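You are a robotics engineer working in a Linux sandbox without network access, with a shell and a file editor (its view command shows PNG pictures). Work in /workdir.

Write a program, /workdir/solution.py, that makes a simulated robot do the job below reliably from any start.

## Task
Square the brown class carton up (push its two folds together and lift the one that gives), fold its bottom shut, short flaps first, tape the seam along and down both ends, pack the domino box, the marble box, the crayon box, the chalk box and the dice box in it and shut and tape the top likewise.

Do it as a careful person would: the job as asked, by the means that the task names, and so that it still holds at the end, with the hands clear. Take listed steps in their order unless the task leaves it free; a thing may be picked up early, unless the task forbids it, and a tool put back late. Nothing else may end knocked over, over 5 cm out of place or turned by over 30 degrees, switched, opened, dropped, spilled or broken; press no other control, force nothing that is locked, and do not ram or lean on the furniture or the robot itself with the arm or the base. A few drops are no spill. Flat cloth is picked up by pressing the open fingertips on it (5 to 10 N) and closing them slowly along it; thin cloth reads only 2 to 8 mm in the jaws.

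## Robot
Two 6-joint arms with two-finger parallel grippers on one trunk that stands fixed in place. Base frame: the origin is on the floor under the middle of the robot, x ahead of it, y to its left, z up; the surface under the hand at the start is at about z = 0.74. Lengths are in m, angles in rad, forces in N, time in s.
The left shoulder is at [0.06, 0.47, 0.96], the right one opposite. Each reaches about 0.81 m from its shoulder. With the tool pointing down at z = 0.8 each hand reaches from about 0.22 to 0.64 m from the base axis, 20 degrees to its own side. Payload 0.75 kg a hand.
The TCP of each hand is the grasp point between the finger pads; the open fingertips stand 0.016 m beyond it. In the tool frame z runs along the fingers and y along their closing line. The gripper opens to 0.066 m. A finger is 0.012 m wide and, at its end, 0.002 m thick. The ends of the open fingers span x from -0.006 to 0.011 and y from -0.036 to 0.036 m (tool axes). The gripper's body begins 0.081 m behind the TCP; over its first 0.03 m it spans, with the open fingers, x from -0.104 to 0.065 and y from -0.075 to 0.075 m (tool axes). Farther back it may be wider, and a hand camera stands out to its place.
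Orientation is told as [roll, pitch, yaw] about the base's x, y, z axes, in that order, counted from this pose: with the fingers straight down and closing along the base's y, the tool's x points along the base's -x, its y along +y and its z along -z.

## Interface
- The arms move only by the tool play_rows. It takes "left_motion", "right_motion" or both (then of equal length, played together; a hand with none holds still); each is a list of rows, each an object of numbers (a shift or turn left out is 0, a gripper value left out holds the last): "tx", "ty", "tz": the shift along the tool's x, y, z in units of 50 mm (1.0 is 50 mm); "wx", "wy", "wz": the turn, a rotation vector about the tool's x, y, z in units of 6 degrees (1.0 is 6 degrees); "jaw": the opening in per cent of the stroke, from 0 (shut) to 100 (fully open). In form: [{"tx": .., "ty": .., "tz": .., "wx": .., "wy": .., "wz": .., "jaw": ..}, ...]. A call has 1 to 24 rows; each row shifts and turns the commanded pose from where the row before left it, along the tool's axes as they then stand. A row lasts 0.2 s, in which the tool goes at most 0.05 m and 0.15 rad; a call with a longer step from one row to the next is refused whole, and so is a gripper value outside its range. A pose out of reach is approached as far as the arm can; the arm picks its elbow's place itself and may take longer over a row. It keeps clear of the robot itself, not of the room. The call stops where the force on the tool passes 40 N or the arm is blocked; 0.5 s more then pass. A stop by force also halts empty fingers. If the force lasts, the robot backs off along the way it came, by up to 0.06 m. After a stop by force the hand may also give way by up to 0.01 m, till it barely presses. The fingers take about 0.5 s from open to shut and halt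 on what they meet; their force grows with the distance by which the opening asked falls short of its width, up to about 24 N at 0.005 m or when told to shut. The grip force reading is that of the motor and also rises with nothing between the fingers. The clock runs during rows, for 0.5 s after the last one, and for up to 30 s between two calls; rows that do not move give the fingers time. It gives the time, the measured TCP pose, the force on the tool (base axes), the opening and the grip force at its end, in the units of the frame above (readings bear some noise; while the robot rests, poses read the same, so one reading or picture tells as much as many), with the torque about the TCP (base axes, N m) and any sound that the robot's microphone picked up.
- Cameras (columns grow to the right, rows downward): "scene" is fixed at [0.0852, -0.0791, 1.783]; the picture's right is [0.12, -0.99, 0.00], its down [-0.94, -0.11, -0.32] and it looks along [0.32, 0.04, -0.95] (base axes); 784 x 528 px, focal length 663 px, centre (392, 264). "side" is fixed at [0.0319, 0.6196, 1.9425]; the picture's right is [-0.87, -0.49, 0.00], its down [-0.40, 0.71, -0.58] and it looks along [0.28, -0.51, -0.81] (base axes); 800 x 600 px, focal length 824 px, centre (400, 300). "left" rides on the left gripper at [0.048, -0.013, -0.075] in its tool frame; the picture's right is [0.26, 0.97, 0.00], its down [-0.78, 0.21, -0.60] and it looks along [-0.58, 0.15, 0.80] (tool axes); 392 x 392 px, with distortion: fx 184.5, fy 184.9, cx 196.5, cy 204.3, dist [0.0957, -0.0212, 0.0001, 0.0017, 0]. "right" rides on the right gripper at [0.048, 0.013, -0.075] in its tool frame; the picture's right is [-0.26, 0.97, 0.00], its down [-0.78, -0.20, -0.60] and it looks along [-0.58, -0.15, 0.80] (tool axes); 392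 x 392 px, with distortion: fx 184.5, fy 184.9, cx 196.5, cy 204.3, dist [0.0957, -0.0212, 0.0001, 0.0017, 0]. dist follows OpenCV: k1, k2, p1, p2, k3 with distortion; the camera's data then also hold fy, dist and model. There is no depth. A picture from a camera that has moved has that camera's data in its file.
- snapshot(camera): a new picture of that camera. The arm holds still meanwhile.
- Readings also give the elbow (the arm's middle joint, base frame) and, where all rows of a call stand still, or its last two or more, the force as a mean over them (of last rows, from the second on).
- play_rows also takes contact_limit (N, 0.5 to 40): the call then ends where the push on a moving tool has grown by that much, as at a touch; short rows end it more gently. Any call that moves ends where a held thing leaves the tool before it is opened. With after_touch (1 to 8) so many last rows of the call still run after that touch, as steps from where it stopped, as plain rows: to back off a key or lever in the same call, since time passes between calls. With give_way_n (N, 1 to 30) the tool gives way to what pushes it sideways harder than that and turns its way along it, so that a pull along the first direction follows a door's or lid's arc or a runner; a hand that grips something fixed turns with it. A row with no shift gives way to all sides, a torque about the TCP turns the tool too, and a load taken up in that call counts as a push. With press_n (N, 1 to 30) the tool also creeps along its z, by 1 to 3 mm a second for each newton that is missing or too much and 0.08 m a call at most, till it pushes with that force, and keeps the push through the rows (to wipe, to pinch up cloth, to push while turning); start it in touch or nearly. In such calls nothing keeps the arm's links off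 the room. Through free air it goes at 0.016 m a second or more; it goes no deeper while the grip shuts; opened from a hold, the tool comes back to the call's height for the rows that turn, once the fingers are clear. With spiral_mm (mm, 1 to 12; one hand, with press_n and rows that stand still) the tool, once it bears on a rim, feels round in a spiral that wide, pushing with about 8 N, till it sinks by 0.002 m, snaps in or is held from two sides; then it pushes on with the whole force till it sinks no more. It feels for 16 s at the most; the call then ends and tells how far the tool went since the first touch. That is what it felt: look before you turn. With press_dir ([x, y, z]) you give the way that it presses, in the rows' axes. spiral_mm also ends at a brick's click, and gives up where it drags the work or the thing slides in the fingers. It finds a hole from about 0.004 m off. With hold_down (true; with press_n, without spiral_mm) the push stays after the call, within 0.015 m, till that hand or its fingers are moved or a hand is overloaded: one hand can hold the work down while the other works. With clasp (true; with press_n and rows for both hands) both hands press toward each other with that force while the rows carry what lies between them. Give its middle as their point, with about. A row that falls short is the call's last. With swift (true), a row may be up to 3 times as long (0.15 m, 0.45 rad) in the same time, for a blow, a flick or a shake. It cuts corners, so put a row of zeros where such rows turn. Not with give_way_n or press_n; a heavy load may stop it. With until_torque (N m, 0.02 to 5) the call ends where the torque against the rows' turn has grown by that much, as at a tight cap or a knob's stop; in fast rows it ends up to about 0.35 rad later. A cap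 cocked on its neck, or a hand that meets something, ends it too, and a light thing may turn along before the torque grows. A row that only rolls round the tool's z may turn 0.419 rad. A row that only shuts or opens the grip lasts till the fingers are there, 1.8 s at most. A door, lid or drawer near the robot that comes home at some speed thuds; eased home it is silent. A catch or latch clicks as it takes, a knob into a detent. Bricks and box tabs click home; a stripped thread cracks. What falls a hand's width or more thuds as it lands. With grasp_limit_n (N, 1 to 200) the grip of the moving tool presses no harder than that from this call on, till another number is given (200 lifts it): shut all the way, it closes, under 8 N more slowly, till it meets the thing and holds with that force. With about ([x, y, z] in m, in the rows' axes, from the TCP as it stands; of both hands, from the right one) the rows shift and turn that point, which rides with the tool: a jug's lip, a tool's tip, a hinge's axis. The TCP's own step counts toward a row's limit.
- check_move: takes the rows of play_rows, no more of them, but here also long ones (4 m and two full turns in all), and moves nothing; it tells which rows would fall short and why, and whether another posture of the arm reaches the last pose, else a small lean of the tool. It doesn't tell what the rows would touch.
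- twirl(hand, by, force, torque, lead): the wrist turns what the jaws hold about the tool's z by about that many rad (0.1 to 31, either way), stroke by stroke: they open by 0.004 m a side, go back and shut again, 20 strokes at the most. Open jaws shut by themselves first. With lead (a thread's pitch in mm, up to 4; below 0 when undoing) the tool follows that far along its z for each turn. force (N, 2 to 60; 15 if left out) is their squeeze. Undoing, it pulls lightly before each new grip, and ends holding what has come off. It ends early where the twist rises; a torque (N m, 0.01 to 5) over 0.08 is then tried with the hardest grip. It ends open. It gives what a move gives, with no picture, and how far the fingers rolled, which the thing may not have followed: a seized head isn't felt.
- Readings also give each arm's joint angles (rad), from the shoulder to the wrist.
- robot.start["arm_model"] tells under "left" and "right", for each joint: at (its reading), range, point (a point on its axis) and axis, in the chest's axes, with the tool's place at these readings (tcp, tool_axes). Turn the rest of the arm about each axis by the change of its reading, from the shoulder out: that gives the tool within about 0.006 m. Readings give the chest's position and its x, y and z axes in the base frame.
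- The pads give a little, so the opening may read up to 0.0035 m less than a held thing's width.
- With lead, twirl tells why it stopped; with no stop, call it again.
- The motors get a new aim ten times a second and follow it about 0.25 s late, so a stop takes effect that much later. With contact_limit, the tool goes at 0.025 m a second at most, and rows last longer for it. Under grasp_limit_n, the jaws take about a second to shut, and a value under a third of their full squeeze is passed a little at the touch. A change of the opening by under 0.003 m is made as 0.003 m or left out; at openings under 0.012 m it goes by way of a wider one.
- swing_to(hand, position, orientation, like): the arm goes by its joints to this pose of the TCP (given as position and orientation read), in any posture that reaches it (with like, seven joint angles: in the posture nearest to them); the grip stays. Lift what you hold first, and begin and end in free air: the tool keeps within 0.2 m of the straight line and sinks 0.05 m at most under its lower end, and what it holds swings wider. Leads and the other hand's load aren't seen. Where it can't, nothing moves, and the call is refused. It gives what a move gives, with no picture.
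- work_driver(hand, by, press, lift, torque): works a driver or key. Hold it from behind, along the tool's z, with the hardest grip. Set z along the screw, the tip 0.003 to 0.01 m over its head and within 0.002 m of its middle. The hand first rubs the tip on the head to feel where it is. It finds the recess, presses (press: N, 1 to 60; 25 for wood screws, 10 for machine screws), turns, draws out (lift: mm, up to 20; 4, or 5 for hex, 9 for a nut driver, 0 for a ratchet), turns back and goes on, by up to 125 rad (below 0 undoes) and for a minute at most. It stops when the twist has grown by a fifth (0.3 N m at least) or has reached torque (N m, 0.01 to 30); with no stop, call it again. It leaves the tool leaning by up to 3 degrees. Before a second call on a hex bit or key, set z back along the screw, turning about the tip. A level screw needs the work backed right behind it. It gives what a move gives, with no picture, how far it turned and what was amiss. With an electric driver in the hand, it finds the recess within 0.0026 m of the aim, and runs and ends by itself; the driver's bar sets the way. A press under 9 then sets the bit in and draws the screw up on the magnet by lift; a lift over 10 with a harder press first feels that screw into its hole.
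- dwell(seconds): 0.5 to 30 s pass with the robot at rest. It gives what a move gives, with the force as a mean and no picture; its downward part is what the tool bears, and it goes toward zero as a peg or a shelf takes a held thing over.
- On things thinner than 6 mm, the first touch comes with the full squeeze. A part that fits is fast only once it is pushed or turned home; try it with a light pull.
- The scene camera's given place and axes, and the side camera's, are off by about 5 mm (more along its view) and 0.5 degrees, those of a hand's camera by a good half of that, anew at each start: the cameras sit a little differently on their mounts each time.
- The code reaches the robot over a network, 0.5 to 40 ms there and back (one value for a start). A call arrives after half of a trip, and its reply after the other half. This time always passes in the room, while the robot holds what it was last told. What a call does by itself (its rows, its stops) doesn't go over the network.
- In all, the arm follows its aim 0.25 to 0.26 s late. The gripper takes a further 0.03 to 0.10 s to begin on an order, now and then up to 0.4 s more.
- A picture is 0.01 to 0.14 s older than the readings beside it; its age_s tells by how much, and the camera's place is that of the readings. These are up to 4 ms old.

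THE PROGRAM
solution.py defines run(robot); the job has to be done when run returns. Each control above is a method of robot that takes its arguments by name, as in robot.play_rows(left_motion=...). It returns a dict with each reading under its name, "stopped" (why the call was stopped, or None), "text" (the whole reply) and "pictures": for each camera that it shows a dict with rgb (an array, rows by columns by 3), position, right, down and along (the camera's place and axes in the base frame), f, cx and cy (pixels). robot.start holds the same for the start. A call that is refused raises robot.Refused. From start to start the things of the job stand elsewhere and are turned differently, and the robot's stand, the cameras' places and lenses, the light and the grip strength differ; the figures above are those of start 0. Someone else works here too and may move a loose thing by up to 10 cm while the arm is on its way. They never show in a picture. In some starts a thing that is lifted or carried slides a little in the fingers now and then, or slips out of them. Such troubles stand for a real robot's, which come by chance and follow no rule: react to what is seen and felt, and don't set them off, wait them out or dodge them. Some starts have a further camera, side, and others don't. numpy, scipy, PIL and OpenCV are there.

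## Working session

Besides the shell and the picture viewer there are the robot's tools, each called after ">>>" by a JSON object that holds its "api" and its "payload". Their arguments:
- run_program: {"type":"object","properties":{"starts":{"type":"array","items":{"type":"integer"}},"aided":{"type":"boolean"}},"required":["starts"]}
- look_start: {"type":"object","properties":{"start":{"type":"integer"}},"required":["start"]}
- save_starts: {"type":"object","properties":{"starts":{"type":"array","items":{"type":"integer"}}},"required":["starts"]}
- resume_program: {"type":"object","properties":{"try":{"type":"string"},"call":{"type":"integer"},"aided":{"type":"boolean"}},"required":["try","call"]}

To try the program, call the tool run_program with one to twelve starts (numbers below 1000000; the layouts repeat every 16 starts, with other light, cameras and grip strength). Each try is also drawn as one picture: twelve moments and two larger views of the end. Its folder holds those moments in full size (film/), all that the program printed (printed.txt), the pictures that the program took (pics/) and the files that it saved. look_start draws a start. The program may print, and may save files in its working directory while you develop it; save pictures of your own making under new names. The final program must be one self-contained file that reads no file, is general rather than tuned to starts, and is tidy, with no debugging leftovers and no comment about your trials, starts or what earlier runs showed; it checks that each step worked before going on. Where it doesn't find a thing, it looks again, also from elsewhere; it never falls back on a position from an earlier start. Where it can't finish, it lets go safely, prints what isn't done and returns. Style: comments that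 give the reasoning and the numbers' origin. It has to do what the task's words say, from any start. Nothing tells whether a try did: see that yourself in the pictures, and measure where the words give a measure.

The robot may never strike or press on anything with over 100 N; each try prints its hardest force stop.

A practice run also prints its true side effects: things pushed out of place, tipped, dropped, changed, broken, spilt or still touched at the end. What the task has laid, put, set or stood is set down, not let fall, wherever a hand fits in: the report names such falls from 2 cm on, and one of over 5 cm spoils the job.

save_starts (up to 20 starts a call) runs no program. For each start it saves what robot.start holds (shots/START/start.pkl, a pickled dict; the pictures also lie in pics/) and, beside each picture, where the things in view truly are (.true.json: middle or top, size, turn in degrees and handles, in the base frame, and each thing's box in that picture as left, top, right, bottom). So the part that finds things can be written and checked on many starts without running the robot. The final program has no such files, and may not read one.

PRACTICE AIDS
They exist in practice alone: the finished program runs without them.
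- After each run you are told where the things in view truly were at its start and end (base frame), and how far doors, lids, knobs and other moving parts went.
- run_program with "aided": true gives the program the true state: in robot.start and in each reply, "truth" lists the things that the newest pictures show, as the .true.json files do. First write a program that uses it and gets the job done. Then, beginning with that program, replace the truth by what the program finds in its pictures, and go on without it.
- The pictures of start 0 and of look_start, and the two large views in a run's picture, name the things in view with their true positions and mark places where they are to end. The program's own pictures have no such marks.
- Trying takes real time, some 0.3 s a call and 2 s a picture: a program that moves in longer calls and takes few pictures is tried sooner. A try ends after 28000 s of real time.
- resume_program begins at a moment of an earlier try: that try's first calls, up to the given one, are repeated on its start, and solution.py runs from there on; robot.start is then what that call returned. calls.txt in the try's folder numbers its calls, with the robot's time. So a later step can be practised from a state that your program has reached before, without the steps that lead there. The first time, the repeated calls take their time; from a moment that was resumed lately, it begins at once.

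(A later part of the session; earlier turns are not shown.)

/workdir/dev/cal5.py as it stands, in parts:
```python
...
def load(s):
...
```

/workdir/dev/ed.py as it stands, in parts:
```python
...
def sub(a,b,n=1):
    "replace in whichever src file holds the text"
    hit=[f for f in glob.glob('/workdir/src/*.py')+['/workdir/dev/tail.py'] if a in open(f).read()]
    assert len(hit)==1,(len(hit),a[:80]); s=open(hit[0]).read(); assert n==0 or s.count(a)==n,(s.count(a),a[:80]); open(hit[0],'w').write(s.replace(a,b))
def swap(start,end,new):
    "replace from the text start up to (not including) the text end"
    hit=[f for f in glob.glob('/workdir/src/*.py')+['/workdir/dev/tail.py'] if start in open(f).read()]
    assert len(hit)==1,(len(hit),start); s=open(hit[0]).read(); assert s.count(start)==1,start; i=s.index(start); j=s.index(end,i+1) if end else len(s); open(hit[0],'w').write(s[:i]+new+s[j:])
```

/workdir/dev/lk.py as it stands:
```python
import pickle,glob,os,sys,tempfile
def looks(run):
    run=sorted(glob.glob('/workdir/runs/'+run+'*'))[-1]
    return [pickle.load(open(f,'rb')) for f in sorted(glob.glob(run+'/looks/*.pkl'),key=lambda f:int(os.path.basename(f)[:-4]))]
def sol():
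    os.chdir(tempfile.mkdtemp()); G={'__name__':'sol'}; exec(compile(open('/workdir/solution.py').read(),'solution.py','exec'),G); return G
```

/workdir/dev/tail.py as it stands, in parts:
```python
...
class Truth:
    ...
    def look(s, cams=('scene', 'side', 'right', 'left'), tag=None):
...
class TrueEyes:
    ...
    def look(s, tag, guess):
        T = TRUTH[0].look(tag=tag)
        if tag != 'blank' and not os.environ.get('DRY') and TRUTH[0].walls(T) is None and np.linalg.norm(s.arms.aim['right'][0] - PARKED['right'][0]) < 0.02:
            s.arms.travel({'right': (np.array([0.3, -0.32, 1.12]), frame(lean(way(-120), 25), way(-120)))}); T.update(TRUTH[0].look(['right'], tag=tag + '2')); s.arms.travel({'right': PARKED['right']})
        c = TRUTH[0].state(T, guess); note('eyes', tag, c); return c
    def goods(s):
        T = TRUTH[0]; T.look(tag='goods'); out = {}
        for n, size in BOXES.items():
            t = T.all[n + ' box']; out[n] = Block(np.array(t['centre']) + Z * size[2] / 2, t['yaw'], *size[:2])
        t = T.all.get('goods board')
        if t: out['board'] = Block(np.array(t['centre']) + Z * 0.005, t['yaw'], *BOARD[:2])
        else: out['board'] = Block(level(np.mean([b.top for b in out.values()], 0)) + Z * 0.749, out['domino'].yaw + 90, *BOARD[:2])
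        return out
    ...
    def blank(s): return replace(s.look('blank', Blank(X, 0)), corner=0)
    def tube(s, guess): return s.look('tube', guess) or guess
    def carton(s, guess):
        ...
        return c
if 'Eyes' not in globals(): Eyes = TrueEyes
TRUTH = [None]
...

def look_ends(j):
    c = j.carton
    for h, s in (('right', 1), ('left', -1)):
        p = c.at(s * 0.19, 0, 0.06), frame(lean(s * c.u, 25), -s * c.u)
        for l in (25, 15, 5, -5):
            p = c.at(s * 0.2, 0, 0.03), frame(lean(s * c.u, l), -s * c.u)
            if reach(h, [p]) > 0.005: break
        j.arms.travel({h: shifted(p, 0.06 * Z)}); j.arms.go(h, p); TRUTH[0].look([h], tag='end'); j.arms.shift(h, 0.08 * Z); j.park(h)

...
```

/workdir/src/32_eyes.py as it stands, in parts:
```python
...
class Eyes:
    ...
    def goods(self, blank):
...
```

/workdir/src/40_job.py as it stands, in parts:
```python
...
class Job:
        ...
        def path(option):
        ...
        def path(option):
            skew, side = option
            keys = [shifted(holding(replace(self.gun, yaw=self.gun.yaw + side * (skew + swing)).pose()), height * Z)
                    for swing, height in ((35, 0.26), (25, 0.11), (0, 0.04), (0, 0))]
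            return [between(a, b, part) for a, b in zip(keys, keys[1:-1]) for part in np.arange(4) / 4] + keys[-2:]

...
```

```bash
cd /workdir; cat src/10_arms.py
```

```text
# ---------------------------------------------------------------- geometry
# Lengths are in m and angles in degrees, except for joints (rad). A pose is (TCP, tool axes as columns).
X, Y, Z = np.eye(3)
HANDS = ('left', 'right')
TABLE = 0.74
TIP = 0.016          # the fingertips stand this far beyond the TCP
STROKE = 0.066       # the widest opening


class Snag(Exception):
    """A step cannot be planned or did not go as planned."""


def sin(deg):
    return np.sin(np.radians(deg))


def cos(deg):
    return np.cos(np.radians(deg))


def unit(v):
    return np.asarray(v, float) / np.linalg.norm(v)


def way(deg):
    """The level direction at this bearing from the base's x."""
    return np.array([cos(deg), sin(deg), 0.0])


def bearing(v):
    return np.degrees(np.arctan2(v[1], v[0]))


def level(v):
    return np.array([v[0], v[1], 0.0])


def near_angle(deg, ref, period=360):
    return ref + (deg - ref + period / 2) % period - period / 2


def turn(axis, deg):
    k = np.cross(np.eye(3), unit(axis))
    return np.eye(3) + sin(deg) * k + (1 - cos(deg)) * k @ k


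CUBE = np.array(list(itertools.product((-0.5, 0.5), repeat=3)))
CIRCLE = np.array([way(deg) for deg in range(0, 360, 30)])


def cuboid(middle, yaw, size):
    return middle + (CUBE * size) @ turn(Z, yaw).T


def lean(toward, deg):
    """The tool's z when the hand's body leans this way from upright."""
    return -Z * cos(deg) - unit(toward) * sin(deg)


def frame(z, x):
    """Tool axes with this z, and x (the hand camera's side) as near to the given way as can be."""
    z = unit(z)
    x = unit(x - z * (z @ x))
    return np.column_stack([x, np.cross(z, x), z])


def tip_at(point, axes, side=0.0):
    """The pose that puts a fingertip, `side` from the middle along the tool's y, at this point."""
    return point - axes[:, 2] * TIP - axes[:, 1] * side, axes


def shifted(pose, by):
    return pose[0] + by, pose[1]


def backed(pose, by):
    return shifted(pose, -by * pose[1][:, 2])


def between(a, b, part):
    twist = Rotation.from_matrix(a[1].T @ b[1]).as_rotvec()
    return a[0] + (b[0] - a[0]) * part, a[1] @ Rotation.from_rotvec(twist * part).as_matrix()


def rows_needed(a, b, step):
    """A row turns by 4 rad for each metre of its step, and stays under the robot's limit of 0.15 rad."""
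    angle = np.arccos(np.clip((np.trace(a[1].T @ b[1]) - 1) / 2, -1, 1))
    return int(max(1, np.ceil(np.linalg.norm(b[0] - a[0]) / step), np.ceil(angle / np.clip(4 * step, 0.05, 0.14))))


# ---------------------------------------------------------------- the arm's kinematics
# Link lengths and joint ranges as robot.start["arm_model"] gives them; the third of the seven joints is fixed.
SHOULDER = {'left': np.array([0.06, 0.47, 0.96]), 'right': np.array([0.06, -0.47, 0.96])}
MIRROR = {'left': -1.0, 'right': 1.0}
ELBOW = np.array([0.06, 0.0, 0.3])
UPPER_ARM, FOREARM, WRIST_TO_TCP = np.linalg.norm(ELBOW), 0.3, 0.2
ELBOW_SET = np.arctan2(ELBOW[0], ELBOW[2])
JOINT_LOW = np.array([-3.054, -1.815, 0.035, -3.054, -1.8326, -3.054])
JOINT_HIGH = np.array([3.054, 1.2217, 3.1067, 3.054, 2.199, 3.054])
TOOL_IN_WRIST = np.array([[0, 0, 1.0], [0, 1, 0], [-1, 0, 0]])
TOOL_DOWN = np.diag([-1.0, 1, -1])


def spin(axis, rad):
    c, s, i, j = np.cos(rad), np.sin(rad), (axis + 1) % 3, (axis + 2) % 3
    m = np.eye(3)
    m[i, i], m[i, j], m[j, i], m[j, j] = c, -s, s, c
    return m


def forward(hand, q):
    s = MIRROR[hand]
    upper = spin(2, s * q[0]) @ spin(1, q[1])
    fore = upper @ spin(1, q[2] - np.pi / 2)
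    axes = fore @ spin(0, s * q[3]) @ spin(1, q[4]) @ spin(0, s * q[5]) @ TOOL_IN_WRIST
    return SHOULDER[hand] + upper @ ELBOW + fore[:, 0] * FOREARM + axes[:, 2] * WRIST_TO_TCP, axes


def inverse(hand, pose, near=None):
    """The joints for a pose, whatever their ranges, or None. Without `near` the wrist is not flipped over."""
    s, d = MIRROR[hand], pose[0] - pose[1][:, 2] * WRIST_TO_TCP - SHOULDER[hand]
    far = np.linalg.norm(d)
    if not 0.05 < far < UPPER_ARM + FOREARM - 0.001:
        return None
    yaw = np.arctan2(d[1], d[0])
    pitch = np.arctan2(np.hypot(d[0], d[1]), d[2]) - ELBOW_SET - np.arccos(
        (UPPER_ARM ** 2 + far ** 2 - FOREARM ** 2) / (2 * UPPER_ARM * far))
    bend = np.pi + ELBOW_SET - np.arccos((UPPER_ARM ** 2 + FOREARM ** 2 - far ** 2) / (2 * UPPER_ARM * FOREARM))
    m = (spin(2, yaw) @ spin(1, pitch + bend - np.pi / 2)).T @ pose[1] @ TOOL_IN_WRIST.T
    both = [np.array([s * yaw, pitch, bend, s * np.arctan2(k * m[1, 0], -k * m[2, 0]),
                      k * np.arccos(np.clip(m[0, 0], -1, 1)), s * np.arctan2(k * m[0, 1], k * m[0, 2])]) for k in (1, -1)]
    if near is None:
        return both[0]
    return min((near_angle(q, near, 2 * np.pi) for q in both), key=lambda q: np.abs(q - near).sum())


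def reach(hand, poses):
    """The room (m) that is left to the arm along these poses: to full stretch, to being folded up against its
    own shoulder and to the joints' ends (0.1 rad counts as 0.02 m). Below zero, it cannot do them."""
    room, q = 1.0, None
    for pose in poses:
        far = np.linalg.norm(pose[0] - pose[1][:, 2] * WRIST_TO_TCP - SHOULDER[hand])
        room = min(room, 0.602 - far, far - 0.145)
        q = inverse(hand, pose, q)
        if q is not None:
            room = min(room, 0.2 * min((q - JOINT_LOW).min(), (JOINT_HIGH - q).min(), abs(q[4]) - 0.25))
    return room


def hand_points(pose, opening):
    """Points on the hull of the gripper: fingers, rail, both cameras and wrist housing (sizes from its data sheet)."""
    w, rail = opening / 2, 0.075
    finger = [(x * back / 0.08, w + 0.002 + 0.45 * back, TIP - back) for back in (0, 0.015, 0.03, 0.045, 0.06, 0.08) for x in (-0.018, 0.018)]
    half = finger + [(0.025, rail, -0.083), (-0.025, rail, -0.083), (0.025, rail, -0.11), (-0.025, rail, -0.11),
                     (0.062, 0.02, -0.072), (0.062, 0.02, -0.11), (-0.06, 0.022, -0.085), (-0.104, 0.022, -0.088),
                     (-0.104, 0.022, -0.125), (0.03, 0.03, -0.16), (-0.03, 0.03, -0.16), (0.03, 0.03, -0.22), (-0.03, 0.03, -0.22)]
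    return pose[0] + np.vstack([half, np.multiply(half, (1, -1, 1))]) @ pose[1].T


class Arms:
    """Moves the two arms. The joints are soft, so each hand has an aim (where the tool is to be) and a bias
    (how far beyond the aim the motors are sent), which grows with what the readings show to be missing.
    All poses are true ones, in which the joints' offsets are allowed for, except for what is read and sent."""

    def __init__(self, robot):
        self.robot, self.reply, self.sounds = robot, robot.start, []
        self.sent, self.aim, self.bias = {}, {}, {}
        self.jaw = {hand: 100 for hand in HANDS}
        self.offsets = {hand: np.zeros(6) for hand in HANDS}
        for hand in HANDS:
            self.sent[hand] = self.read_pose(hand)
            self.yield_up(hand)

    def read_pose(self, hand):
        axes = Rotation.from_euler('xyz', self.reply[hand + '_orientation']).as_matrix() @ TOOL_DOWN
        return np.array(self.reply[hand + '_position']), axes

    def joints(self, hand):
        return np.array(self.reply[hand + '_joint angles'])[[0, 1, 3, 4, 5, 6]] + self.offsets[hand]

    def pose(self, hand):
        return forward(hand, self.joints(hand))

    def force(self, hand):
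        return np.array(self.reply[hand + '_contact_force'])

    def width(self, hand):
        return self.reply[hand + '_grip_width']

    def missing(self, hand):
        return self.aim[hand][0] - self.pose(hand)[0]

    def call(self, name, **arguments):
        reply = getattr(self.robot, name)(**arguments)
        if 'left_position' in reply:
            self.reply = reply
        for line in reply['text'].splitlines():
            if line.startswith('heard:'):
                self.sounds += [word.strip() for word in line[len('heard:'):].split(',')]
        return reply

    def wait(self, seconds):
        self.call('dwell', seconds=seconds)

    def yield_up(self, hand):
        """Aim at where the tool is: the next move takes the load off it."""
        self.aim[hand], self.bias[hand] = self.pose(hand), (np.zeros(3), np.eye(3))

    def command(self, hand, pose):
        """What to send for the pose with the bias on it, or with as much of the bias as the arm can reach."""
        shift, twist = self.bias[hand]
        full = pose[0] + shift, twist @ pose[1]
        for part in (1, 0.75, 0.5, 0.25, 0):
            joints = inverse(hand, between(pose, full, part))
            if joints is not None:
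                return forward(hand, joints - self.offsets[hand])
        raise Snag(f'the {hand} arm does not reach {pose[0].round(2)}')

    def follow(self, paths, jaws=None, step=0.03, **options):
        """Take each hand through its poses (the same number for both), in straight lines of `step` a row."""
        rows, last = {hand: [] for hand in paths}, dict(self.sent)
        for poses in zip(*paths.values()):
            goals = {hand: self.command(hand, pose) for hand, pose in zip(paths, poses)}
            count = max(rows_needed(last[hand], goal, step) for hand, goal in goals.items())
            for hand, goal in goals.items():
                rows[hand] += [between(last[hand], goal, (i + 1) / count) for i in range(count)]
                last[hand] = goal
        for first in range(0, len(next(iter(rows.values()))), 24):
            self.play({hand: rows[hand][first:first + 24] for hand in paths}, jaws or {}, options)
        for hand in paths:
            self.aim[hand] = paths[hand][-1]

    def play(self, rows, jaws, options):
        motions, ends = {}, {}
        for hand, poses in rows.items():
            motion = motions[hand + '_motion'] = []
            for (p0, r0), (p1, r1) in zip([self.sent[hand]] + poses, poses):
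                twist = Rotation.from_matrix(r0.T @ r1).as_rotvec(degrees=True) / 6
                motion.append(dict(zip(('tx', 'ty', 'tz', 'wx', 'wy', 'wz'), map(float, [*r0.T @ (p1 - p0) / 0.05, *twist]))))
            if hand in jaws:
                motion[0]['jaw'] = self.jaw[hand] = float(jaws[hand])
            ends[hand] = poses[-1]
        reply = self.call('play_rows', **motions, **options)
        self.sent.update(ends)
        short = [hand for hand in rows if hand + ' hand out of reach' in reply['text']]
        if reply['stopped'] or short:
            # The robot then counts on from where the tool is; after a stop by force it does so for both hands.
            for hand in HANDS if 'force' in (reply['stopped'] or '') else short or rows:
                self.sent[hand] = self.read_pose(hand)
                self.yield_up(hand)
            raise Snag(reply['stopped'] or f'the {short[0]} arm fell short of its pose')

    def go(self, hand, pose, jaw=None, **options):
        self.follow({hand: [pose]}, None if jaw is None else {hand: jaw}, **options)

    def shift(self, hand, by, **options):
        self.go(hand, shifted(self.aim[hand], by), **options)

    def grip(self, jaws):
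        self.follow({hand: [self.aim[hand]] for hand in jaws}, jaws)

    def let_go(self, jaws):
        """Take the load off first, or the hands would spring away as the fingers open."""
        for hand in jaws:
            self.yield_up(hand)
        self.follow({hand: [self.aim[hand]] for hand in jaws}, step=0.01)
        self.grip(jaws)

    def correct(self, hand, free=None, gain=0.8, limit=0.045):
        """Add what is missing to the bias, but not along `free`, the way in which the hand bears on something."""
        shift, twist = self.bias[hand]
        error = self.missing(hand)
        if free is not None:
            error = error - free * (free @ error)
        shift = shift + gain * error
        off = Rotation.from_matrix(self.aim[hand][1] @ self.pose(hand)[1].T).as_rotvec()
        twist = (Rotation.from_rotvec(gain * off) * Rotation.from_matrix(twist)).as_rotvec()
        self.bias[hand] = (shift * min(1, limit / (np.linalg.norm(shift) + 1e-9)),
                           Rotation.from_rotvec(twist * min(1, 0.12 / (np.linalg.norm(twist) + 1e-9))).as_matrix())
        return np.linalg.norm(error)

    def settle(self, *hands, tolerance=0.003, rounds=4, free=None, limit=0.045):
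        """Creep onto the aim. Returns how far the worse hand still is from it."""
        for done in range(rounds + 1):
            before = dict(self.bias)
            error = max([self.correct(hand, free, limit=limit) for hand in hands])
            if error < tolerance or done == rounds:
                self.bias = before
                return error
            self.follow({hand: [self.aim[hand]] for hand in hands}, step=0.01)

    def track(self, poses_at, values, pieces=1, step=0.012, free=None, limit=0.045):
        """Follow {hand: pose} = poses_at(value) through the values under load, correcting after each piece."""
        for piece in np.array_split(np.asarray(values, float), pieces):
            poses = [poses_at(value) for value in piece]
            self.follow({hand: [p[hand] for p in poses] for hand in poses[0]}, step=step)
            for hand in poses[0]:
                self.correct(hand, free, limit=limit)

    def press(self, hand, newtons, limit=0.055):
        """Send the hand on downward until it reads this force; a stretched arm gives about 2 mm a newton."""
        for _ in range(7):
            lack = newtons - self.force(hand)[2]
            shift, twist = self.bias[hand]
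            if lack < 1 or shift[2] <= -limit:
                return
            self.bias[hand] = shift - Z * min(0.0018 * lack, 0.012), twist
            self.go(hand, self.aim[hand], step=0.006)

    def touch_down(self, *hands):
        """Sink onto what is just below. Friction in the joints is steady on the way, so a rise in force is the touch."""
        self.follow({hand: [shifted(self.aim[hand], -0.006 * Z)] for hand in hands}, step=0.006)
        free = {hand: self.force(hand)[2] for hand in hands}
        for _ in range(12):
            sinking = [hand for hand in hands if self.force(hand)[2] - free[hand] < 3]
            if not sinking:
                return
            self.follow({hand: [shifted(self.aim[hand], -0.003 * Z)] for hand in sinking})
        raise Snag('nothing was felt under the hand')

    def travel(self, goals, jaws=None, step=0.045):
        """Through free air, joint by joint (which keeps to the joints' ranges), never below the straight line."""
        paths = {}
        for hand, goal in goals.items():
            self.bias[hand] = np.zeros(3), np.eye(3)
            start, end = inverse(hand, self.sent[hand], self.joints(hand)), inverse(hand, goal)
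            if end is None:
                raise Snag(f'the {hand} arm does not reach {goal[0].round(2)}')
            paths[hand] = (self.joints(hand) if start is None else start + self.offsets[hand]), end
        count = int(np.ceil(max(np.abs(b - a).max() for a, b in paths.values()) / 0.11)) + 1
        for hand, (start, end) in paths.items():
            paths[hand] = []
            for part in np.arange(1, count + 1) / count:
                pose = forward(hand, start + (end - start) * part)
                raised = shifted(pose, Z * max(0, between(forward(hand, start), goals[hand], part)[0][2] - pose[0][2]))
                paths[hand].append(raised if reach(hand, [raised]) > 0 else pose)
        self.follow(paths, jaws, step)
```

```bash
cd /workdir; cat dev/ed.py dev/build.py dev/lg.sh; cat dev/pack1.py; cat dev/vis0.py; cat src/35_tape.py
```

```text
import glob
def sub(a,b,n=1):
    "replace in whichever src file holds the text"
    hit=[f for f in glob.glob('/workdir/src/*.py')+['/workdir/dev/tail.py'] if a in open(f).read()]
    assert len(hit)==1,(len(hit),a[:80]); s=open(hit[0]).read(); assert n==0 or s.count(a)==n,(s.count(a),a[:80]); open(hit[0],'w').write(s.replace(a,b))
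def swap(start,end,new):
    "replace from the text start up to (not including) the text end"
    hit=[f for f in glob.glob('/workdir/src/*.py')+['/workdir/dev/tail.py'] if start in open(f).read()]
    assert len(hit)==1,(len(hit),start); s=open(hit[0]).read(); assert s.count(start)==1,start; i=s.index(start); j=s.index(end,i+1) if end else len(s); open(hit[0],'w').write(s[:i]+new+s[j:])
# build.py [run step] [-l last] : src/*.py + dev/tail.py -> solution.py ; prints the call to resume from
import sys,glob,re
a=sys.argv[1:]; last=None
if '-l' in a: i=a.index('-l'); last=int(a[i+1]); del a[i:i+2]
res=None; steps=None
if '-s' in a: i=a.index('-s'); steps=a[i+1]; del a[i:i+2]
if a:
    run=sorted(glob.glob('/workdir/runs/'+a[0]+'*'))[-1].split('/')[-1]; res=(run,int(a[1]))
    for l in open(f'/workdir/runs/{run}/log.txt'):
        if re.match(r'\d+ #### (step|end) %s\b'%a[1],l): print('resume',run,'call',l.split()[0])
s=''.join(open(f).read() for f in sorted(glob.glob('/workdir/src/*.py')))+open('/workdir/dev/tail.py').read()+f'\nRESUME={res!r}\nLAST={last!r}\nSTEPS={steps!r}\n'
open('/workdir/solution.py','w').write(s); compile(s,'solution.py','exec')
#!/bin/bash
# lg.sh [n runs] : the logs of the newest runs
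for d in $(ls -d /workdir/runs/* | tail -${1:-1}); do echo "--- $(basename $d)"; grep -v -E "${2:- push |    ~}" $d/log.txt | cut -c1-220 | tail -${3:-60}; done
from vis0 import *
c=Carton(np.array([.39,-.29,0]),0,RIM_ON_BOTTOM)
def gap(P,spread=13):
    q=P-c.at(0); up=np.clip(q[:,2],0,None); ok=q[:,2]<FLAP
    dn=np.where(ok,WIDTH/2-.002+up*np.tan(np.radians(spread))-abs(q[:,1]),1); du=np.where(ok,LENGTH/2-.002-abs(q[:,0]),1)
    return round(dn.min()*1000),round(du.min()*1000)
for n in BOXES:
    ps=stowing(c,n); out=[]
    for a,b in zip(ps,ps[1:]):
        for part in (.5,1):
            p=between(a,b,part); H=hand_points(p,BOXES[n][1]); out.append(gap(H))
    H=hand_points(ps[-1],BOXES[n][1]+.01)
    others=[slot(c,m).distance(H) for m in list(BOXES)[:list(BOXES).index(n)]]
    print(n,out,'open',gap(H),'others',np.round(others,3),'tip z',H[:,2].min().round(3),'reach %.3f'%reach('right',ps),ps[0][0].round(3))
for yaw in (-60,-45,-30,-15,0,15,30):
    print(yaw,*['|'+' '.join('%3d'%(1000*min(reach('right',stowing(Carton(np.array([x,y,0]),yaw,RIM_ON_BOTTOM),n)) for n in BOXES)) for y in(-.22,-.26,-.3,-.34)) for x in(.34,.37,.40,.43,.46)])
import numpy as np, cv2, glob, json, pickle, os, itertools
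from scipy.spatial.transform import Rotation
from scipy.optimize import least_squares
np.set_printoptions(precision=3, suppress=True, linewidth=200)
G={'__name__':'sol'}
exec(''.join(open(f).read() for f in sorted(glob.glob('/workdir/src/[0-3]*.py'))),G); globals().update({k:v for k,v in G.items() if not k.startswith('__')})
class Cam:
    def __init__(s,p):
        s.p=np.array(p['position']); R=np.column_stack([p['right'],p['down'],p['along']]); u,_,vt=np.linalg.svd(R); s.R=u@vt
        s.f=np.array([p['f'],p.get('fy',p['f'])]); s.c=np.array([p['cx'],p['cy']]); s.d=np.array(p.get('dist',np.zeros(5)),float)
    def proj(s,P,p=None,R=None):
        q=(P-(s.p if p is None else p))@(s.R if R is None else R); x=q[:,:2]/np.maximum(q[:,2:],0.01); r=np.minimum((x**2).sum(1,keepdims=True),2.5); k1,k2,p1,p2,k3=s.d
        xy=x[:,:1]*x[:,1:]
        return (x*(1+k1*r+k2*r*r)+np.hstack([2*p1*xy+p2*(r+2*x[:,:1]**2),p1*(r+2*x[:,1:]**2)+2*p2*xy]))*s.f+s.c
    def und(s,px):
        K=np.array([[s.f[0],0,s.c[0]],[0,s.f[1],s.c[1]],[0,0,1]]); return cv2.undistortPointsIter(np.asarray(px,float).reshape(-1,1,2),K,s.d,None,None,(3,20,1e-6)).reshape(-1,2)
def corners(t):
    s=np.array(t['size']); return np.array(t['centre'])+np.array(list(itertools.product((-.5,.5),repeat=3)))*s@turn(Z,t['yaw']).T
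def run_looks(run):
    out=[]; pics=sorted(glob.glob(run+'/pics/*.json'),key=lambda f:int(os.path.basename(f).split('_')[0])); meta=[(f,json.load(open(f))) for f in pics if 'true' not in f]
    for f in sorted(glob.glob(run+'/looks/*.pkl'),key=lambda f:int(os.path.basename(f)[:-4])):
        d=pickle.load(open(f,'rb'))
        for c,p in d['pictures'].items():
            m=[g for g,j in meta if g.endswith(c+'.json') and np.allclose(j['position'],p['position'],atol=1e-6) and j.get('age_s')==p.get('age_s')]
            if m: p['file']=m[0][:-5]+'.png'
        out.append(d)
    return out


# ---------------------------------------------------------------- taping
@dataclass
class Face:
    """A face of the carton that takes tape, in the carton's (u, n, z). The tilt is one at which the roller alone
    touches it. The tape takes from about 5 N on, and the squeeze is how far the soft arm has to be sent in for that.
    Under that load the arm gives way across the seam by the drift, and the gun rocks so that the roller sinks."""
    origin: np.ndarray
    along: np.ndarray
    out: np.ndarray
    tilt: float
    squeeze: float
    drift: float
    sink: float = 0.0

    def place(self, along, side, off):
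        return self.origin + along * self.along + side * Y + (ROLLER_RADIUS + off) * self.out


TOP, END = Face(np.zeros(3), X, Z, 66, 0.024, 0.008), Face(LENGTH / 2 * X, Z, X, 110, 0.024, -0.007, 0.018)
RIP_EVERY = 0.02       # the reel is heard each time that this much tape has been laid on the seam


class Taper:
    """Rolls tape onto the seam. The roller is 0.2 m from the fingers and so up to 0.03 m from where it is read,
    while the tape takes only within 0.013 m of the seam. So it goes by ear: the reel rips only while tape is laid.
    The roller is never steered under load, for 2 N across it turn the gun in the fingers."""

    def __init__(self, arms, carton):
        self.arms, self.carton = arms, carton
        self.top, self.handle = replace(TOP), arms.width('right')
        self.place, self.tilt = np.array([0.07, 0, 0.1]), self.top.tilt       # where the roller is sent
        self.side = 0.0          # how far beside the seam the roller reads when it is on it
        self.level = 0.02        # and how high it reads when it is on the top
        self.ripped_at = np.inf  # where along the top the reel was last heard
        self.sag = np.zeros(3)
        arms.travel({'right': holding(gun_pose(carton, self.place, self.tilt))})
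        self.move([(np.array([0.07, 0, 0.075]), self.tilt)])
        self.sag = Z * (self.place - self.read())[2]

    def read(self):
        return (held(self.arms.pose('right'))[0] - self.carton.at(0)) @ turn(Z, self.carton.yaw)

    def move(self, stations, step=0.012):
        """Send the roller on straight lines through these (place, tilt)."""
        poses = []
        for place, tilt in stations:
            for part in np.linspace(0, 1, 2 + int(abs(tilt - self.tilt) / 8))[1:]:
                # Beyond the right end the arm is at full stretch; with the gun less steep the hand stays nearer.
                choice = [holding(gun_pose(self.carton, self.place + part * (place - self.place), self.tilt + part * (tilt - self.tilt) - less))
                          for less in range(0, 25, 2)]
                poses.append(next((pose for pose in choice if reach('right', [pose]) > 0.005), choice[0]))
            self.place, self.tilt = place, tilt
        self.arms.follow({'right': poses}, step=step)

    def fly(self, *stations):
        """Through free air by these (u, z, tilt), reckoned from the top as it was felt."""
        self.move([(np.array([u, self.side, z + self.level]) + self.sag, tilt) for u, z, tilt in stations], step=0.02)

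    def rips(self):
        count, self.arms.sounds = self.arms.sounds.count('rip'), []
        return count

    def pried(self):
        """From 7 N or so on, the gun levers the fingers apart, and would next turn in them."""
        return self.arms.width('right') > self.handle + 0.0016

    def press_on(self, face, along, side, hover=0.015):
        """Returns how far beside `side` the roller has come to bear."""
        goal = face.place(along, side - face.drift, hover) + self.level * Z
        self.move([(goal + self.sag, face.tilt)], step=0.02)
        self.rips()
        self.handle = self.arms.width('right')
        for done in range(14):
            error = goal - self.read()
            error -= face.out * (error @ face.out)
            lack = face.squeeze - (self.read() + self.sag - self.place) @ face.out
            if lack < 0.003 or self.pried():
                beside = self.read()[1] - side
                face.drift += 0.6 * beside
                if face is self.top:
                    self.level = self.read()[2] - ROLLER_RADIUS
                return beside
            # It gets over its place while it is still free.
            free = lack > 0.7 * face.squeeze
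            inward = min(lack, 0.014) if done > 2 or np.linalg.norm(error) < 0.004 or not free else 0
            self.move([(self.place + 0.7 * error * free - inward * face.out, face.tilt)])
        raise Snag('the roller does not meet the carton')

    def press_true(self, face, along, side, hover=0.015):
        if abs(self.press_on(face, along, side, hover)) > 0.005:
            self.lift(face)
            self.press_on(face, along, side, hover)

    def lift(self, face):
        self.move([(self.place + (face.squeeze + 0.02) * face.out, face.tilt)])

    def roll(self, face, end, step):
        """Roll toward `end`. Yields where the roller is after each step, and whether it has run off an edge."""
        forth, track = np.sign(end - self.read() @ face.along) * face.along, [self.read()] * 2
        while (end * face.along - track[-1]) @ forth > 0:
            if (self.place - self.sag - track[-1]) @ forth > 0.05:
                raise Snag('the roller is caught')
            self.move([(self.place + step * forth, face.tilt)])
            track.append(self.read())
            yield track[-1] @ face.along, (track[-3] - track[-1]) @ face.out > 0.007

    def find_seam(self, near):
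        """Dab the top in a row across the seam; the seam is in the middle of the dabs that take. The reel rips only
        on a new spot, so the row is staggered."""
        sides, taken = {}, []
        for index in sorted(range(-5, 6), key=abs):
            if not taken or index - 1 in taken or index + 1 in taken:
                spot = max(np.clip(near, 0.0, 0.02) + np.array([-0.008, 0.04]), key=lambda spot: abs(spot + 0.008 - self.ripped_at))
                self.press_on(self.top, spot, self.side + 0.008 * index)
                along, sides[index], _ = self.read()
                if self.rips():
                    taken.append(index)
                    self.ripped_at = along
                note('   dab', spot, index, self.read(), index in taken)
                self.lift(self.top)
        if not taken:
            raise Snag('the tape does not take on the seam')
        self.side = np.mean([sides.get(end + step, sides[end]) for end, out in ((min(taken), -1), (max(taken), 1)) for step in (0, out)])

    def draw(self, start):
        """Lay tape on the top from `start` to the right edge. Where the reel falls silent the roller has left
        the seam: that is found anew, and the gap is done again."""
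        for _ in range(4):
            self.press_true(self.top, start, self.side)
            self.ripped_at = start = self.read()[0]
            whole = True
            for at, off_edge in self.roll(self.top, 0.17, 0.009):
                note('   top', at, self.read(), self.arms.sounds, off_edge, self.arms.force('right'))
                if off_edge:
                    break
                self.ripped_at = at if self.rips() else self.ripped_at
                # There is more way between two rips while the gun leans into the stroke, and at the edge.
                whole = at - self.ripped_at < (2.6 if at > 0.09 or at - start < 0.05 else 1.8) * RIP_EVERY
                if not whole:
                    break
            self.lift(self.top)
            if whole:
                return
            start = max(start, self.ripped_at - 0.015)
            self.find_seam(start)
        raise Snag('the roller keeps leaving the seam')

    def push(self, face, by):
        for _ in range(round(by / 0.003)):
            if not self.pried():
                face.squeeze += 0.003
                self.move([(self.place - 0.003 * face.out, face.tilt)])

    def bite(self, face, side):
        """Press on a wall, 3 cm under its edge, harder and harder till the tape is heard to take."""
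        self.press_true(face, face.sink - 0.03, side, 0.025)
        for _ in range(3):
            note('   bite', side, face.squeeze, self.read(), self.arms.sounds, self.arms.force('right') @ turn(Z, self.carton.yaw), self.arms.width('right') * 10)
            if self.rips():
                return True
            self.push(face, 0.003)
        return self.rips() > 0

    def end(self):
        """Tape the upper 5 cm of the right end. From the lowest spot up, the reel rips twice and again at the edge."""
        side, offsets, more = self.side, [0.013, -0.013, 0.024, -0.024, 0], 0.009
        for attempt in range(7):
            face = replace(END)
            if self.bite(face, side):
                self.push(face, more)       # for the push varies as the arm moves
                for _ in self.roll(face, face.sink + self.level - 0.052 - 0.003 * min(attempt, 3), 0.007):
                    note('   down', self.read(), self.rips())
                count = 0
                for at, off_edge in self.roll(face, face.sink + self.level + 0.03, 0.004):
                    count += self.rips()
                    note('   end', at, self.read(), count, off_edge, self.arms.force('right') @ turn(Z, self.carton.yaw), self.arms.width('right') * 10)
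                    if off_edge or count == 3:
                        break
                if count >= 3:
                    self.lift(face)
                    return
                more, side = min(more + 0.003, 0.012), side + 0.004 * (1, -2, 3)[attempt % 3]
            elif offsets:
                side = self.side + offsets.pop(0)
            # Drawn away so far that the tape is cut, the reel will be heard again at the same spot.
            self.lift(face)
            self.fly((0.16, 0.05, (face.tilt + self.top.tilt) / 2))
        raise Snag('the tape does not take on the end')
```

```bash
cd /workdir; cat > /tmp/e.py <<'EOF'
import sys; sys.path.insert(0,'/workdir/dev')
from ed import *
swap("    def goods(s):\n        T = TRUTH[0]; T.look(tag='goods')", "    def tube(s, guess)", "")
sub("if 'Eyes' not in globals(): Eyes = TrueEyes", "for _n in ('look', 'tube', 'carton'):\n    if not hasattr(Eyes, _n): setattr(Eyes, _n, vars(TrueEyes)[_n])")
swap("def look_ends(j):", None, "")
EOF
python3 /tmp/e.py; python3 dev/build.py; python3 - <<'EOF'
import json
L=json.load(open('/workdir/dev/layouts.json')); print(type(L)); 
k=list(L)[0] if isinstance(L,dict) else 0
print(str(L[k])[:900])
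EOF
cat dev/clasp1.py | head -20
```

```text
<class 'dict'>
{'domino': [0.543, 0.148, 0.0], 'marble': [0.41, 0.13, -7.0], 'crayon': [0.422, 0.299, -5.0], 'chalk': [0.549, 0.248, 2.0], 'dice': [0.419, 0.213, -1.0], 'carton': [0.38717815981928183, -0.09223447564581479, -76.0], 'board': [0.485, 0.211, -93.0], 'gun': [0.3629709748889976, -0.5919604715952989, 10]}
import sys,json; sys.path.insert(0,'/workdir/dev')
from lk import *
G=sol(); globals().update({k:v for k,v in G.items() if not k.startswith('__')})
LAY=json.load(open('/workdir/dev/layouts.json'))
def job(s):
    j=object.__new__(Job); L=LAY[str(s)]; j.things=dict(BOUNDS)
    j.things.update({n:Block(np.array([*L[n][:2],0.749+z[2]]),L[n][2],*z[:2]) for n,z in BOXES.items()})
    j.things['board']=Block(np.array([*L['board'][:2],0.749]),L['board'][2],0.24,0.26)
    j.gun=Gun(np.array([*L['gun'][:2],0.769]),L['gun'][2]); j.things.update(j.gun.blocks()); return j
def room(j,hand,c,path):
    ps=[backed(c.pose(path[0],-0.025),0.04)]+[c.pose(b,0.0) for b in path]+[backed(c.pose(path[-1],-0.025),0.04)]
    return min(reach(hand,ps),j.clearance(np.vstack([hand_points(p,STROKE) for p in ps]),['beyond']))
if __name__=='__main__':
  j=job(12)
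  for rim in (RIM_ON_FLAPS,RIM_ON_BOTTOM):
    for y in (-0.14,-0.17,-0.2):
      for y0,y1 in ((-42,-132),(-132,-222),(-42,48),(48,138)):
        a,b=Carton(np.array([0.385,y,0]),y0,rim),Carton(np.array([0.385,y,0]),y1,rim)
        path=[a.toward(b,p).pose() for p in np.linspace(0,1,5)]; best=None
        for out in (X,-X,Y,-Y):
```

>>> {"api": "run_program", "payload": {"starts": [12,1,2,3], "aided": true}}

```text
start 12: the program ran to its end; ended at 97 s after 53 calls; force stops 1, the hardest at 42 N; side effects: class carton back is still touched; picture: runs/094_start12/film.png
truly, at the start (base frame, m): domino box middle [0.512, 0.089, 0.767], turned 15.0 degrees; brown class carton inside top [0.352, -0.153, 0.828], turned -101.0 degrees; marble box middle [0.389, 0.036, 0.768], turned 8.0 degrees; crayon box middle [0.355, 0.203, 0.763], turned 10.0 degrees; chalk box middle [0.492, 0.187, 0.762], turned 17.0 degrees; dice box middle [0.375, 0.119, 0.765], turned 14.0 degrees; brown class carton left wall middle [0.402, -0.128, 0.749], turned to 2.0 degrees (shut 90.0, open 0.0); brown class carton left bottom flap middle [0.314, -0.11, 0.749], turned to 0.0 degrees (shut 90.0, open 0.0); brown class carton front bottom flap middle [0.304, -0.144, 0.742], turned to 0.0 degrees (shut 90.0, open 0.0); brown class carton left top flap middle [0.491, -0.145, 0.749], turned to 0.0 degrees (shut 90.0, open 0.0); brown class carton back wall middle [0.363, -0.329, 0.752], turned to 178.0 degrees (shut 90.0, open 0.0); brown class carton front top flap middle [0.488, -0.18, 0.742], turned to 0.0 degrees (shut 90.0, open 0.0); brown class carton back bottom flap middle [0.27, -0.31, 0.752], turned to 0.0 degrees (shut 90.0, open 0.0); brown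 class carton back top flap middle [0.455, -0.347, 0.752], turned to 0.0 degrees (shut 90.0, open 0.0); brown class carton right wall middle [0.356, -0.363, 0.745], turned to 2.0 degrees (shut 90.0, open 0.0); brown class carton right bottom flap middle [0.267, -0.346, 0.745], turned to -0.0 degrees (shut 90.0, open 0.0)
truly, at the end (base frame, m): brown class carton middle [0.397, -0.161, 0.742], turned -101.0 degrees; domino box middle [0.512, 0.089, 0.767], turned 15.0 degrees; brown class carton inside top [0.353, -0.152, 0.828], turned -101.0 degrees; marble box middle [0.389, 0.036, 0.768], turned 8.0 degrees; crayon box middle [0.355, 0.203, 0.763], turned 10.0 degrees; chalk box middle [0.492, 0.187, 0.762], turned 17.0 degrees; dice box middle [0.375, 0.119, 0.765], turned 14.0 degrees; brown class carton back wall middle [0.364, -0.328, 0.752], turned to 178.0 degrees (shut 90.0, open 0.0); brown class carton right wall middle [0.357, -0.362, 0.745], turned to 2.0 degrees (shut 90.0, open 0.0); brown class carton left wall middle [0.404, -0.127, 0.749], turned to 2.0 degrees (shut 90.0, open 0.0); brown class carton back top flap middle [0.456, -0.346, 0.752], turned to 0.0 degrees (shut 90.0, open 0.0); brown class carton back bottom flap middle [0.272, -0.309, 0.752], turned to 0.0 degrees (shut 90.0, open 0.0); brown class carton front top flap middle [0.489, -0.179, 0.742], turned to 0.1 degrees (shut 90.0, open 0.0); brown class carton front bottom flap middle [0.305, -0.143, 0.742], turned to 0.1 degrees (shut 90.0, open 0.0); brown class carton right top flap middle [0.446, -0.38, 0.745], turned to -0.0 degrees (shut 90.0, open 0.0); brown class carton right bottom flap middle [0.269, -0.345, 0.745], turned to 0.0 degrees (shut 90.0, open 0.0)
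truly, parts that move: brown class carton left wall turns from 90 (shut) to 0 (open) degrees: 2 at the start, 2 to 2 on the way, 2 at the end; brown class carton left bottom flap turns from 90 (shut) to 0 (open) degrees: 0 at the start, 0 to 0 on the way, 0 at the end; brown class carton front bottom flap turns from 90 (shut) to 0 (open) degrees: 0 at the start, 0 to 0.1 on the way, 0.1 at the end; brown class carton left top flap turns from 90 (shut) to 0 (open) degrees: 0 at the start, 0 to 0 on the way, 0 at the end; brown class carton back wall turns from 90 (shut) to 0 (open) degrees: 178 at the start, 178 to 178 on the way, 178 at the end; brown class carton front top flap turns from 90 (shut) to 0 (open) degrees: 0 at the start, 0 to 0.1 on the way, 0.1 at the end; brown class carton back bottom flap turns from 90 (shut) to 0 (open) degrees: 0 at the start, 0 to 0 on the way, 0 at the end; brown class carton back top flap turns from 90 (shut) to 0 (open) degrees: 0 at the start, 0 to 0 on the way, 0 at the end
failed 1 Snag('stopped in row 3 (right hand): the force on the tool passed its limit at 42 N (the readings are from after the stop); the commanded pose is now the measured one')

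start 1: the program ran to its end; ended at 109 s after 58 calls; force stops 0; side effects: none; picture: runs/094_start1/film.png
truly, at the start (base frame, m): brown class carton middle [0.468, -0.177, 0.742], turned -106.0 degrees; domino box middle [0.64, 0.069, 0.767], turned -27.0 degrees; brown class carton inside top [0.426, -0.165, 0.828], turned -106.0 degrees; marble box middle [0.512, 0.112, 0.768], turned -34.0 degrees; crayon box middle [0.599, 0.259, 0.763], turned -32.0 degrees; chalk box middle [0.69, 0.156, 0.762], turned -25.0 degrees; dice box middle [0.558, 0.183, 0.765], turned -28.0 degrees; brown class carton back bottom flap middle [0.331, -0.315, 0.752], turned to 0.0 degrees (shut 90.0, open 0.0); brown class carton front bottom flap middle [0.378, -0.152, 0.742], turned to 0.0 degrees (shut 90.0, open 0.0); brown class carton left bottom flap middle [0.392, -0.119, 0.749], turned to 0.0 degrees (shut 90.0, open 0.0); brown class carton back wall middle [0.422, -0.341, 0.752], turned to 178.0 degrees (shut 90.0, open 0.0); brown class carton right bottom flap middle [0.325, -0.35, 0.745], turned to -0.0 degrees (shut 90.0, open 0.0); brown class carton left wall middle [0.478, -0.144, 0.749], turned to 2.0 degrees (shut 90.0, open 0.0); brown class carton back top flap middle [0.512, -0.367, 0.752], turned to 0.0 degrees (shut 90.0, open 0.0); brown class carton front top flap middle [0.559, -0.203, 0.742], turned to 0.0 degrees (shut 90.0, open 0.0); brown class carton left top flap middle [0.565, -0.169, 0.749], turned to 0.0 degrees (shut 90.0, open 0.0)
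truly, at the end (base frame, m): brown class carton middle [0.438, -0.182, 0.742], turned -105.0 degrees; domino box middle [0.64, 0.069, 0.767], turned -27.0 degrees; brown class carton inside top [0.395, -0.171, 0.828], turned -105.0 degrees; marble box middle [0.512, 0.112, 0.768], turned -34.0 degrees; crayon box middle [0.599, 0.259, 0.763], turned -32.0 degrees; chalk box middle [0.69, 0.156, 0.762], turned -25.0 degrees; dice box middle [0.558, 0.183, 0.765], turned -28.0 degrees
truly, parts that move: brown class carton back bottom flap turns from 90 (shut) to 0 (open) degrees: 0 at the start, 0 to 0 on the way, 0 at the end; brown class carton front bottom flap turns from 90 (shut) to 0 (open) degrees: 0 at the start, 0 to 0.1 on the way, 0.1 at the end; brown class carton left bottom flap turns from 90 (shut) to 0 (open) degrees: 0 at the start, 0 to 0 on the way, 0 at the end; brown class carton back wall turns from 90 (shut) to 0 (open) degrees: 178 at the start, 178 to 178 on the way, 178 at the end; brown class carton right bottom flap turns from 90 (shut) to 0 (open) degrees: -0 at the start, -0 to 0.1 on the way, 0.1 at the end; brown class carton left wall turns from 90 (shut) to 0 (open) degrees: 2 at the start, 2 to 2 on the way, 2 at the end; brown class carton back top flap turns from 90 (shut) to 0 (open) degrees: 0 at the start, 0 to 0 on the way, 0 at the end; brown class carton front top flap turns from 90 (shut) to 0 (open) degrees: 0 at the start, 0 to 0 on the way, 0 at the end
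failed 2 Snag('the left arm does not reach [ 0.46 -0.04  0.85]')

start 2: the program ran to its end; ended at 187 s after 122 calls; force stops 0; side effects: none; picture: runs/094_start2/film.png
truly, at the start (base frame, m): domino box middle [0.423, 0.085, 0.767], turned -89.0 degrees; brown class carton inside top [0.354, -0.165, 0.828], turned -92.0 degrees; marble box middle [0.402, 0.218, 0.768], turned -96.0 degrees; crayon box middle [0.572, 0.209, 0.763], turned -94.0 degrees; chalk box middle [0.523, 0.081, 0.762], turned -87.0 degrees; dice box middle [0.486, 0.21, 0.765], turned -90.0 degrees; brown class carton left wall middle [0.399, -0.131, 0.749], turned to 2.0 degrees (shut 90.0, open 0.0); brown class carton front bottom flap middle [0.304, -0.163, 0.742], turned to 0.0 degrees (shut 90.0, open 0.0); brown class carton left bottom flap middle [0.309, -0.128, 0.749], turned to 0.0 degrees (shut 90.0, open 0.0); brown class carton back wall middle [0.392, -0.336, 0.752], turned to 178.0 degrees (shut 90.0, open 0.0); brown class carton back bottom flap middle [0.298, -0.333, 0.752], turned to 0.0 degrees (shut 90.0, open 0.0); brown class carton left top flap middle [0.489, -0.134, 0.749], turned to 0.0 degrees (shut 90.0, open 0.0); brown class carton front top flap middle [0.492, -0.17, 0.742], turned to 0.0 degrees (shut 90.0, open 0.0); brown class carton right wall middle [0.391, -0.371, 0.745], turned to 2.0 degrees (shut 90.0, open 0.0); brown class carton back top flap middle [0.486, -0.339, 0.752], turned to 0.0 degrees (shut 90.0, open 0.0); brown class carton right bottom flap middle [0.301, -0.368, 0.745], turned to -0.0 degrees (shut 90.0, open 0.0)
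truly, at the end (base frame, m): brown class carton middle [0.37, -0.103, 0.746], turned -82.0 degrees; domino box middle [0.423, 0.086, 0.767], turned -89.0 degrees; brown class carton inside top [0.327, -0.112, 0.833], turned -82.0 degrees; marble box middle [0.402, 0.219, 0.768], turned -96.0 degrees; crayon box middle [0.572, 0.21, 0.763], turned -94.0 degrees; chalk box middle [0.523, 0.082, 0.762], turned -87.0 degrees; dice box middle [0.486, 0.211, 0.765], turned -90.0 degrees; brown class carton back bottom flap middle [0.295, -0.24, 0.864], turned to 0.0 degrees (shut 90.0, open 0.0); brown class carton back wall middle [0.388, -0.228, 0.864], turned to 135.8 degrees (shut 90.0, open 0.0); brown class carton left bottom flap middle [0.273, -0.057, 0.811], turned to 0.0 degrees (shut 90.0, open 0.0); brown class carton front bottom flap middle [0.278, -0.115, 0.747], turned to 0.3 degrees (shut 90.0, open 0.0); brown class carton right bottom flap middle [0.306, -0.297, 0.799], turned to -0.0 degrees (shut 90.0, open 0.0); brown class carton left wall middle [0.363, -0.045, 0.811], turned to 44.2 degrees (shut 90.0, open 0.0); brown class carton right wall middle [0.396, -0.285, 0.799], turned to 44.2 degrees (shut 90.0, open 0.0); brown class carton back top flap middle [0.481, -0.215, 0.864], turned to 0.0 degrees (shut 90.0, open 0.0); brown class carton left top flap middle [0.452, -0.034, 0.811], turned to 1.2 degrees (shut 90.0, open 0.0)
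truly, parts that move: brown class carton left wall turns from 90 (shut) to 0 (open) degrees: 2 at the start, 2 to 109 on the way, 44.2 at the end; brown class carton front bottom flap turns from 90 (shut) to 0 (open) degrees: 0 at the start, 0 to 0.3 on the way, 0.3 at the end; brown class carton left bottom flap turns from 90 (shut) to 0 (open) degrees: 0 at the start, 0 to 0 on the way, 0 at the end; brown class carton back wall turns from 90 (shut) to 0 (open) degrees: 178 at the start, 71 to 178 on the way, 135.8 at the end; brown class carton back bottom flap turns from 90 (shut) to 0 (open) degrees: 0 at the start, 0 to 0 on the way, 0 at the end; brown class carton left top flap turns from 90 (shut) to 0 (open) degrees: 0 at the start, 0 to 1.5 on the way, 1.2 at the end; brown class carton front top flap turns from 90 (shut) to 0 (open) degrees: 0 at the start, 0 to 0.1 on the way, 0.1 at the end; brown class carton right wall turns from 90 (shut) to 0 (open) degrees: 2 at the start, 2 to 109 on the way, 44.2 at the end
failed 3 Snag('the right arm fell short of its pose')

start 3: the program ran to its end; ended at 543 s after 331 calls; force stops 1, the hardest at 40 N; side effects: none; picture: runs/094_start3/film.png
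truly, at the start (base frame, m): brown class carton middle [0.429, -0.06, 0.742], turned -119.0 degrees; domino box middle [0.53, 0.341, 0.767], turned 161.0 degrees; brown class carton inside top [0.39, -0.038, 0.828], turned -119.0 degrees; marble box middle [0.662, 0.316, 0.768], turned 154.0 degrees; crayon box middle [0.597, 0.159, 0.763], turned 156.0 degrees; chalk box middle [0.493, 0.248, 0.762], turned 163.0 degrees; dice box middle [0.627, 0.239, 0.765], turned 160.0 degrees; brown class carton back bottom flap middle [0.263, -0.162, 0.752], turned to 0.0 degrees (shut 90.0, open 0.0); brown class carton front bottom flap middle [0.347, -0.014, 0.742], turned to 0.0 degrees (shut 90.0, open 0.0); brown class carton left bottom flap middle [0.367, 0.014, 0.749], turned to 0.0 degrees (shut 90.0, open 0.0); brown class carton back wall middle [0.345, -0.208, 0.752], turned to 178.0 degrees (shut 90.0, open 0.0); brown class carton left wall middle [0.446, -0.03, 0.749], turned to 2.0 degrees (shut 90.0, open 0.0); brown class carton back top flap middle [0.427, -0.254, 0.752], turned to 0.0 degrees (shut 90.0, open 0.0); brown class carton front top flap middle [0.51, -0.106, 0.742], turned to 0.0 degrees (shut 90.0, open 0.0); brown class carton left top flap middle [0.524, -0.074, 0.749], turned to 0.0 degrees (shut 90.0, open 0.0)
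truly, at the end (base frame, m): brown class carton middle [0.278, -0.214, 0.876], turned -47.0 degrees; domino box middle [0.53, 0.341, 0.767], turned 161.0 degrees; brown class carton inside top [0.342, -0.155, 0.921], turned -47.0 degrees; marble box middle [0.662, 0.316, 0.768], turned 154.0 degrees; crayon box middle [0.597, 0.159, 0.763], turned 156.0 degrees; chalk box middle [0.493, 0.248, 0.762], turned 163.0 degrees; dice box middle [0.627, 0.239, 0.765], turned 160.0 degrees; brown class carton left wall middle [0.283, -0.119, 0.876], turned to 49.4 degrees (shut 90.0, open 0.0); brown class carton left bottom flap middle [0.283, -0.113, 0.966], turned to -7.8 degrees (shut 90.0, open 0.0); brown class carton front bottom flap middle [0.267, -0.224, 0.968], turned to -20.0 degrees (shut 90.0, open 0.0); brown class carton left top flap middle [0.283, -0.12, 0.787], turned to 0.9 degrees (shut 90.0, open 0.0); brown class carton back wall middle [0.45, -0.205, 0.876], turned to 130.6 degrees (shut 90.0, open 0.0); brown class carton back bottom flap middle [0.455, -0.201, 0.97], turned to -8.9 degrees (shut 90.0, open 0.0); brown class carton front top flap middle [0.277, -0.214, 0.783], turned to -1.8 degrees (shut 90.0, open 0.0); brown class carton back top flap middle [0.45, -0.205, 0.783], turned to 0.6 degrees (shut 90.0, open 0.0); brown class carton right wall middle [0.445, -0.3, 0.876], turned to 49.4 degrees (shut 90.0, open 0.0)
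truly, parts that move: brown class carton back bottom flap turns from 90 (shut) to 0 (open) degrees: 0 at the start, -29.7 to 1.3 on the way, -8.9 at the end; brown class carton front bottom flap turns from 90 (shut) to 0 (open) degrees: 0 at the start, -38.4 to 11.1 on the way, -20 at the end; brown class carton left bottom flap turns from 90 (shut) to 0 (open) degrees: 0 at the start, -30.1 to 0.1 on the way, -7.8 at the end; brown class carton back wall turns from 90 (shut) to 0 (open) degrees: 178 at the start, 57.7 to 178 on the way, 130.6 at the end; brown class carton left wall turns from 90 (shut) to 0 (open) degrees: 2 at the start, 2 to 122.3 on the way, 49.4 at the end; brown class carton back top flap turns from 90 (shut) to 0 (open) degrees: 0 at the start, -2.6 to 2.7 on the way, 0.6 at the end; brown class carton front top flap turns from 90 (shut) to 0 (open) degrees: 0 at the start, -2.4 to 16.9 on the way, -1.8 at the end; brown class carton left top flap turns from 90 (shut) to 0 (open) degrees: 0 at the start, -1.3 to 1.1 on the way, 0.9 at the end
failed 6 Snag('the left hand has no flap in its fingers')
```

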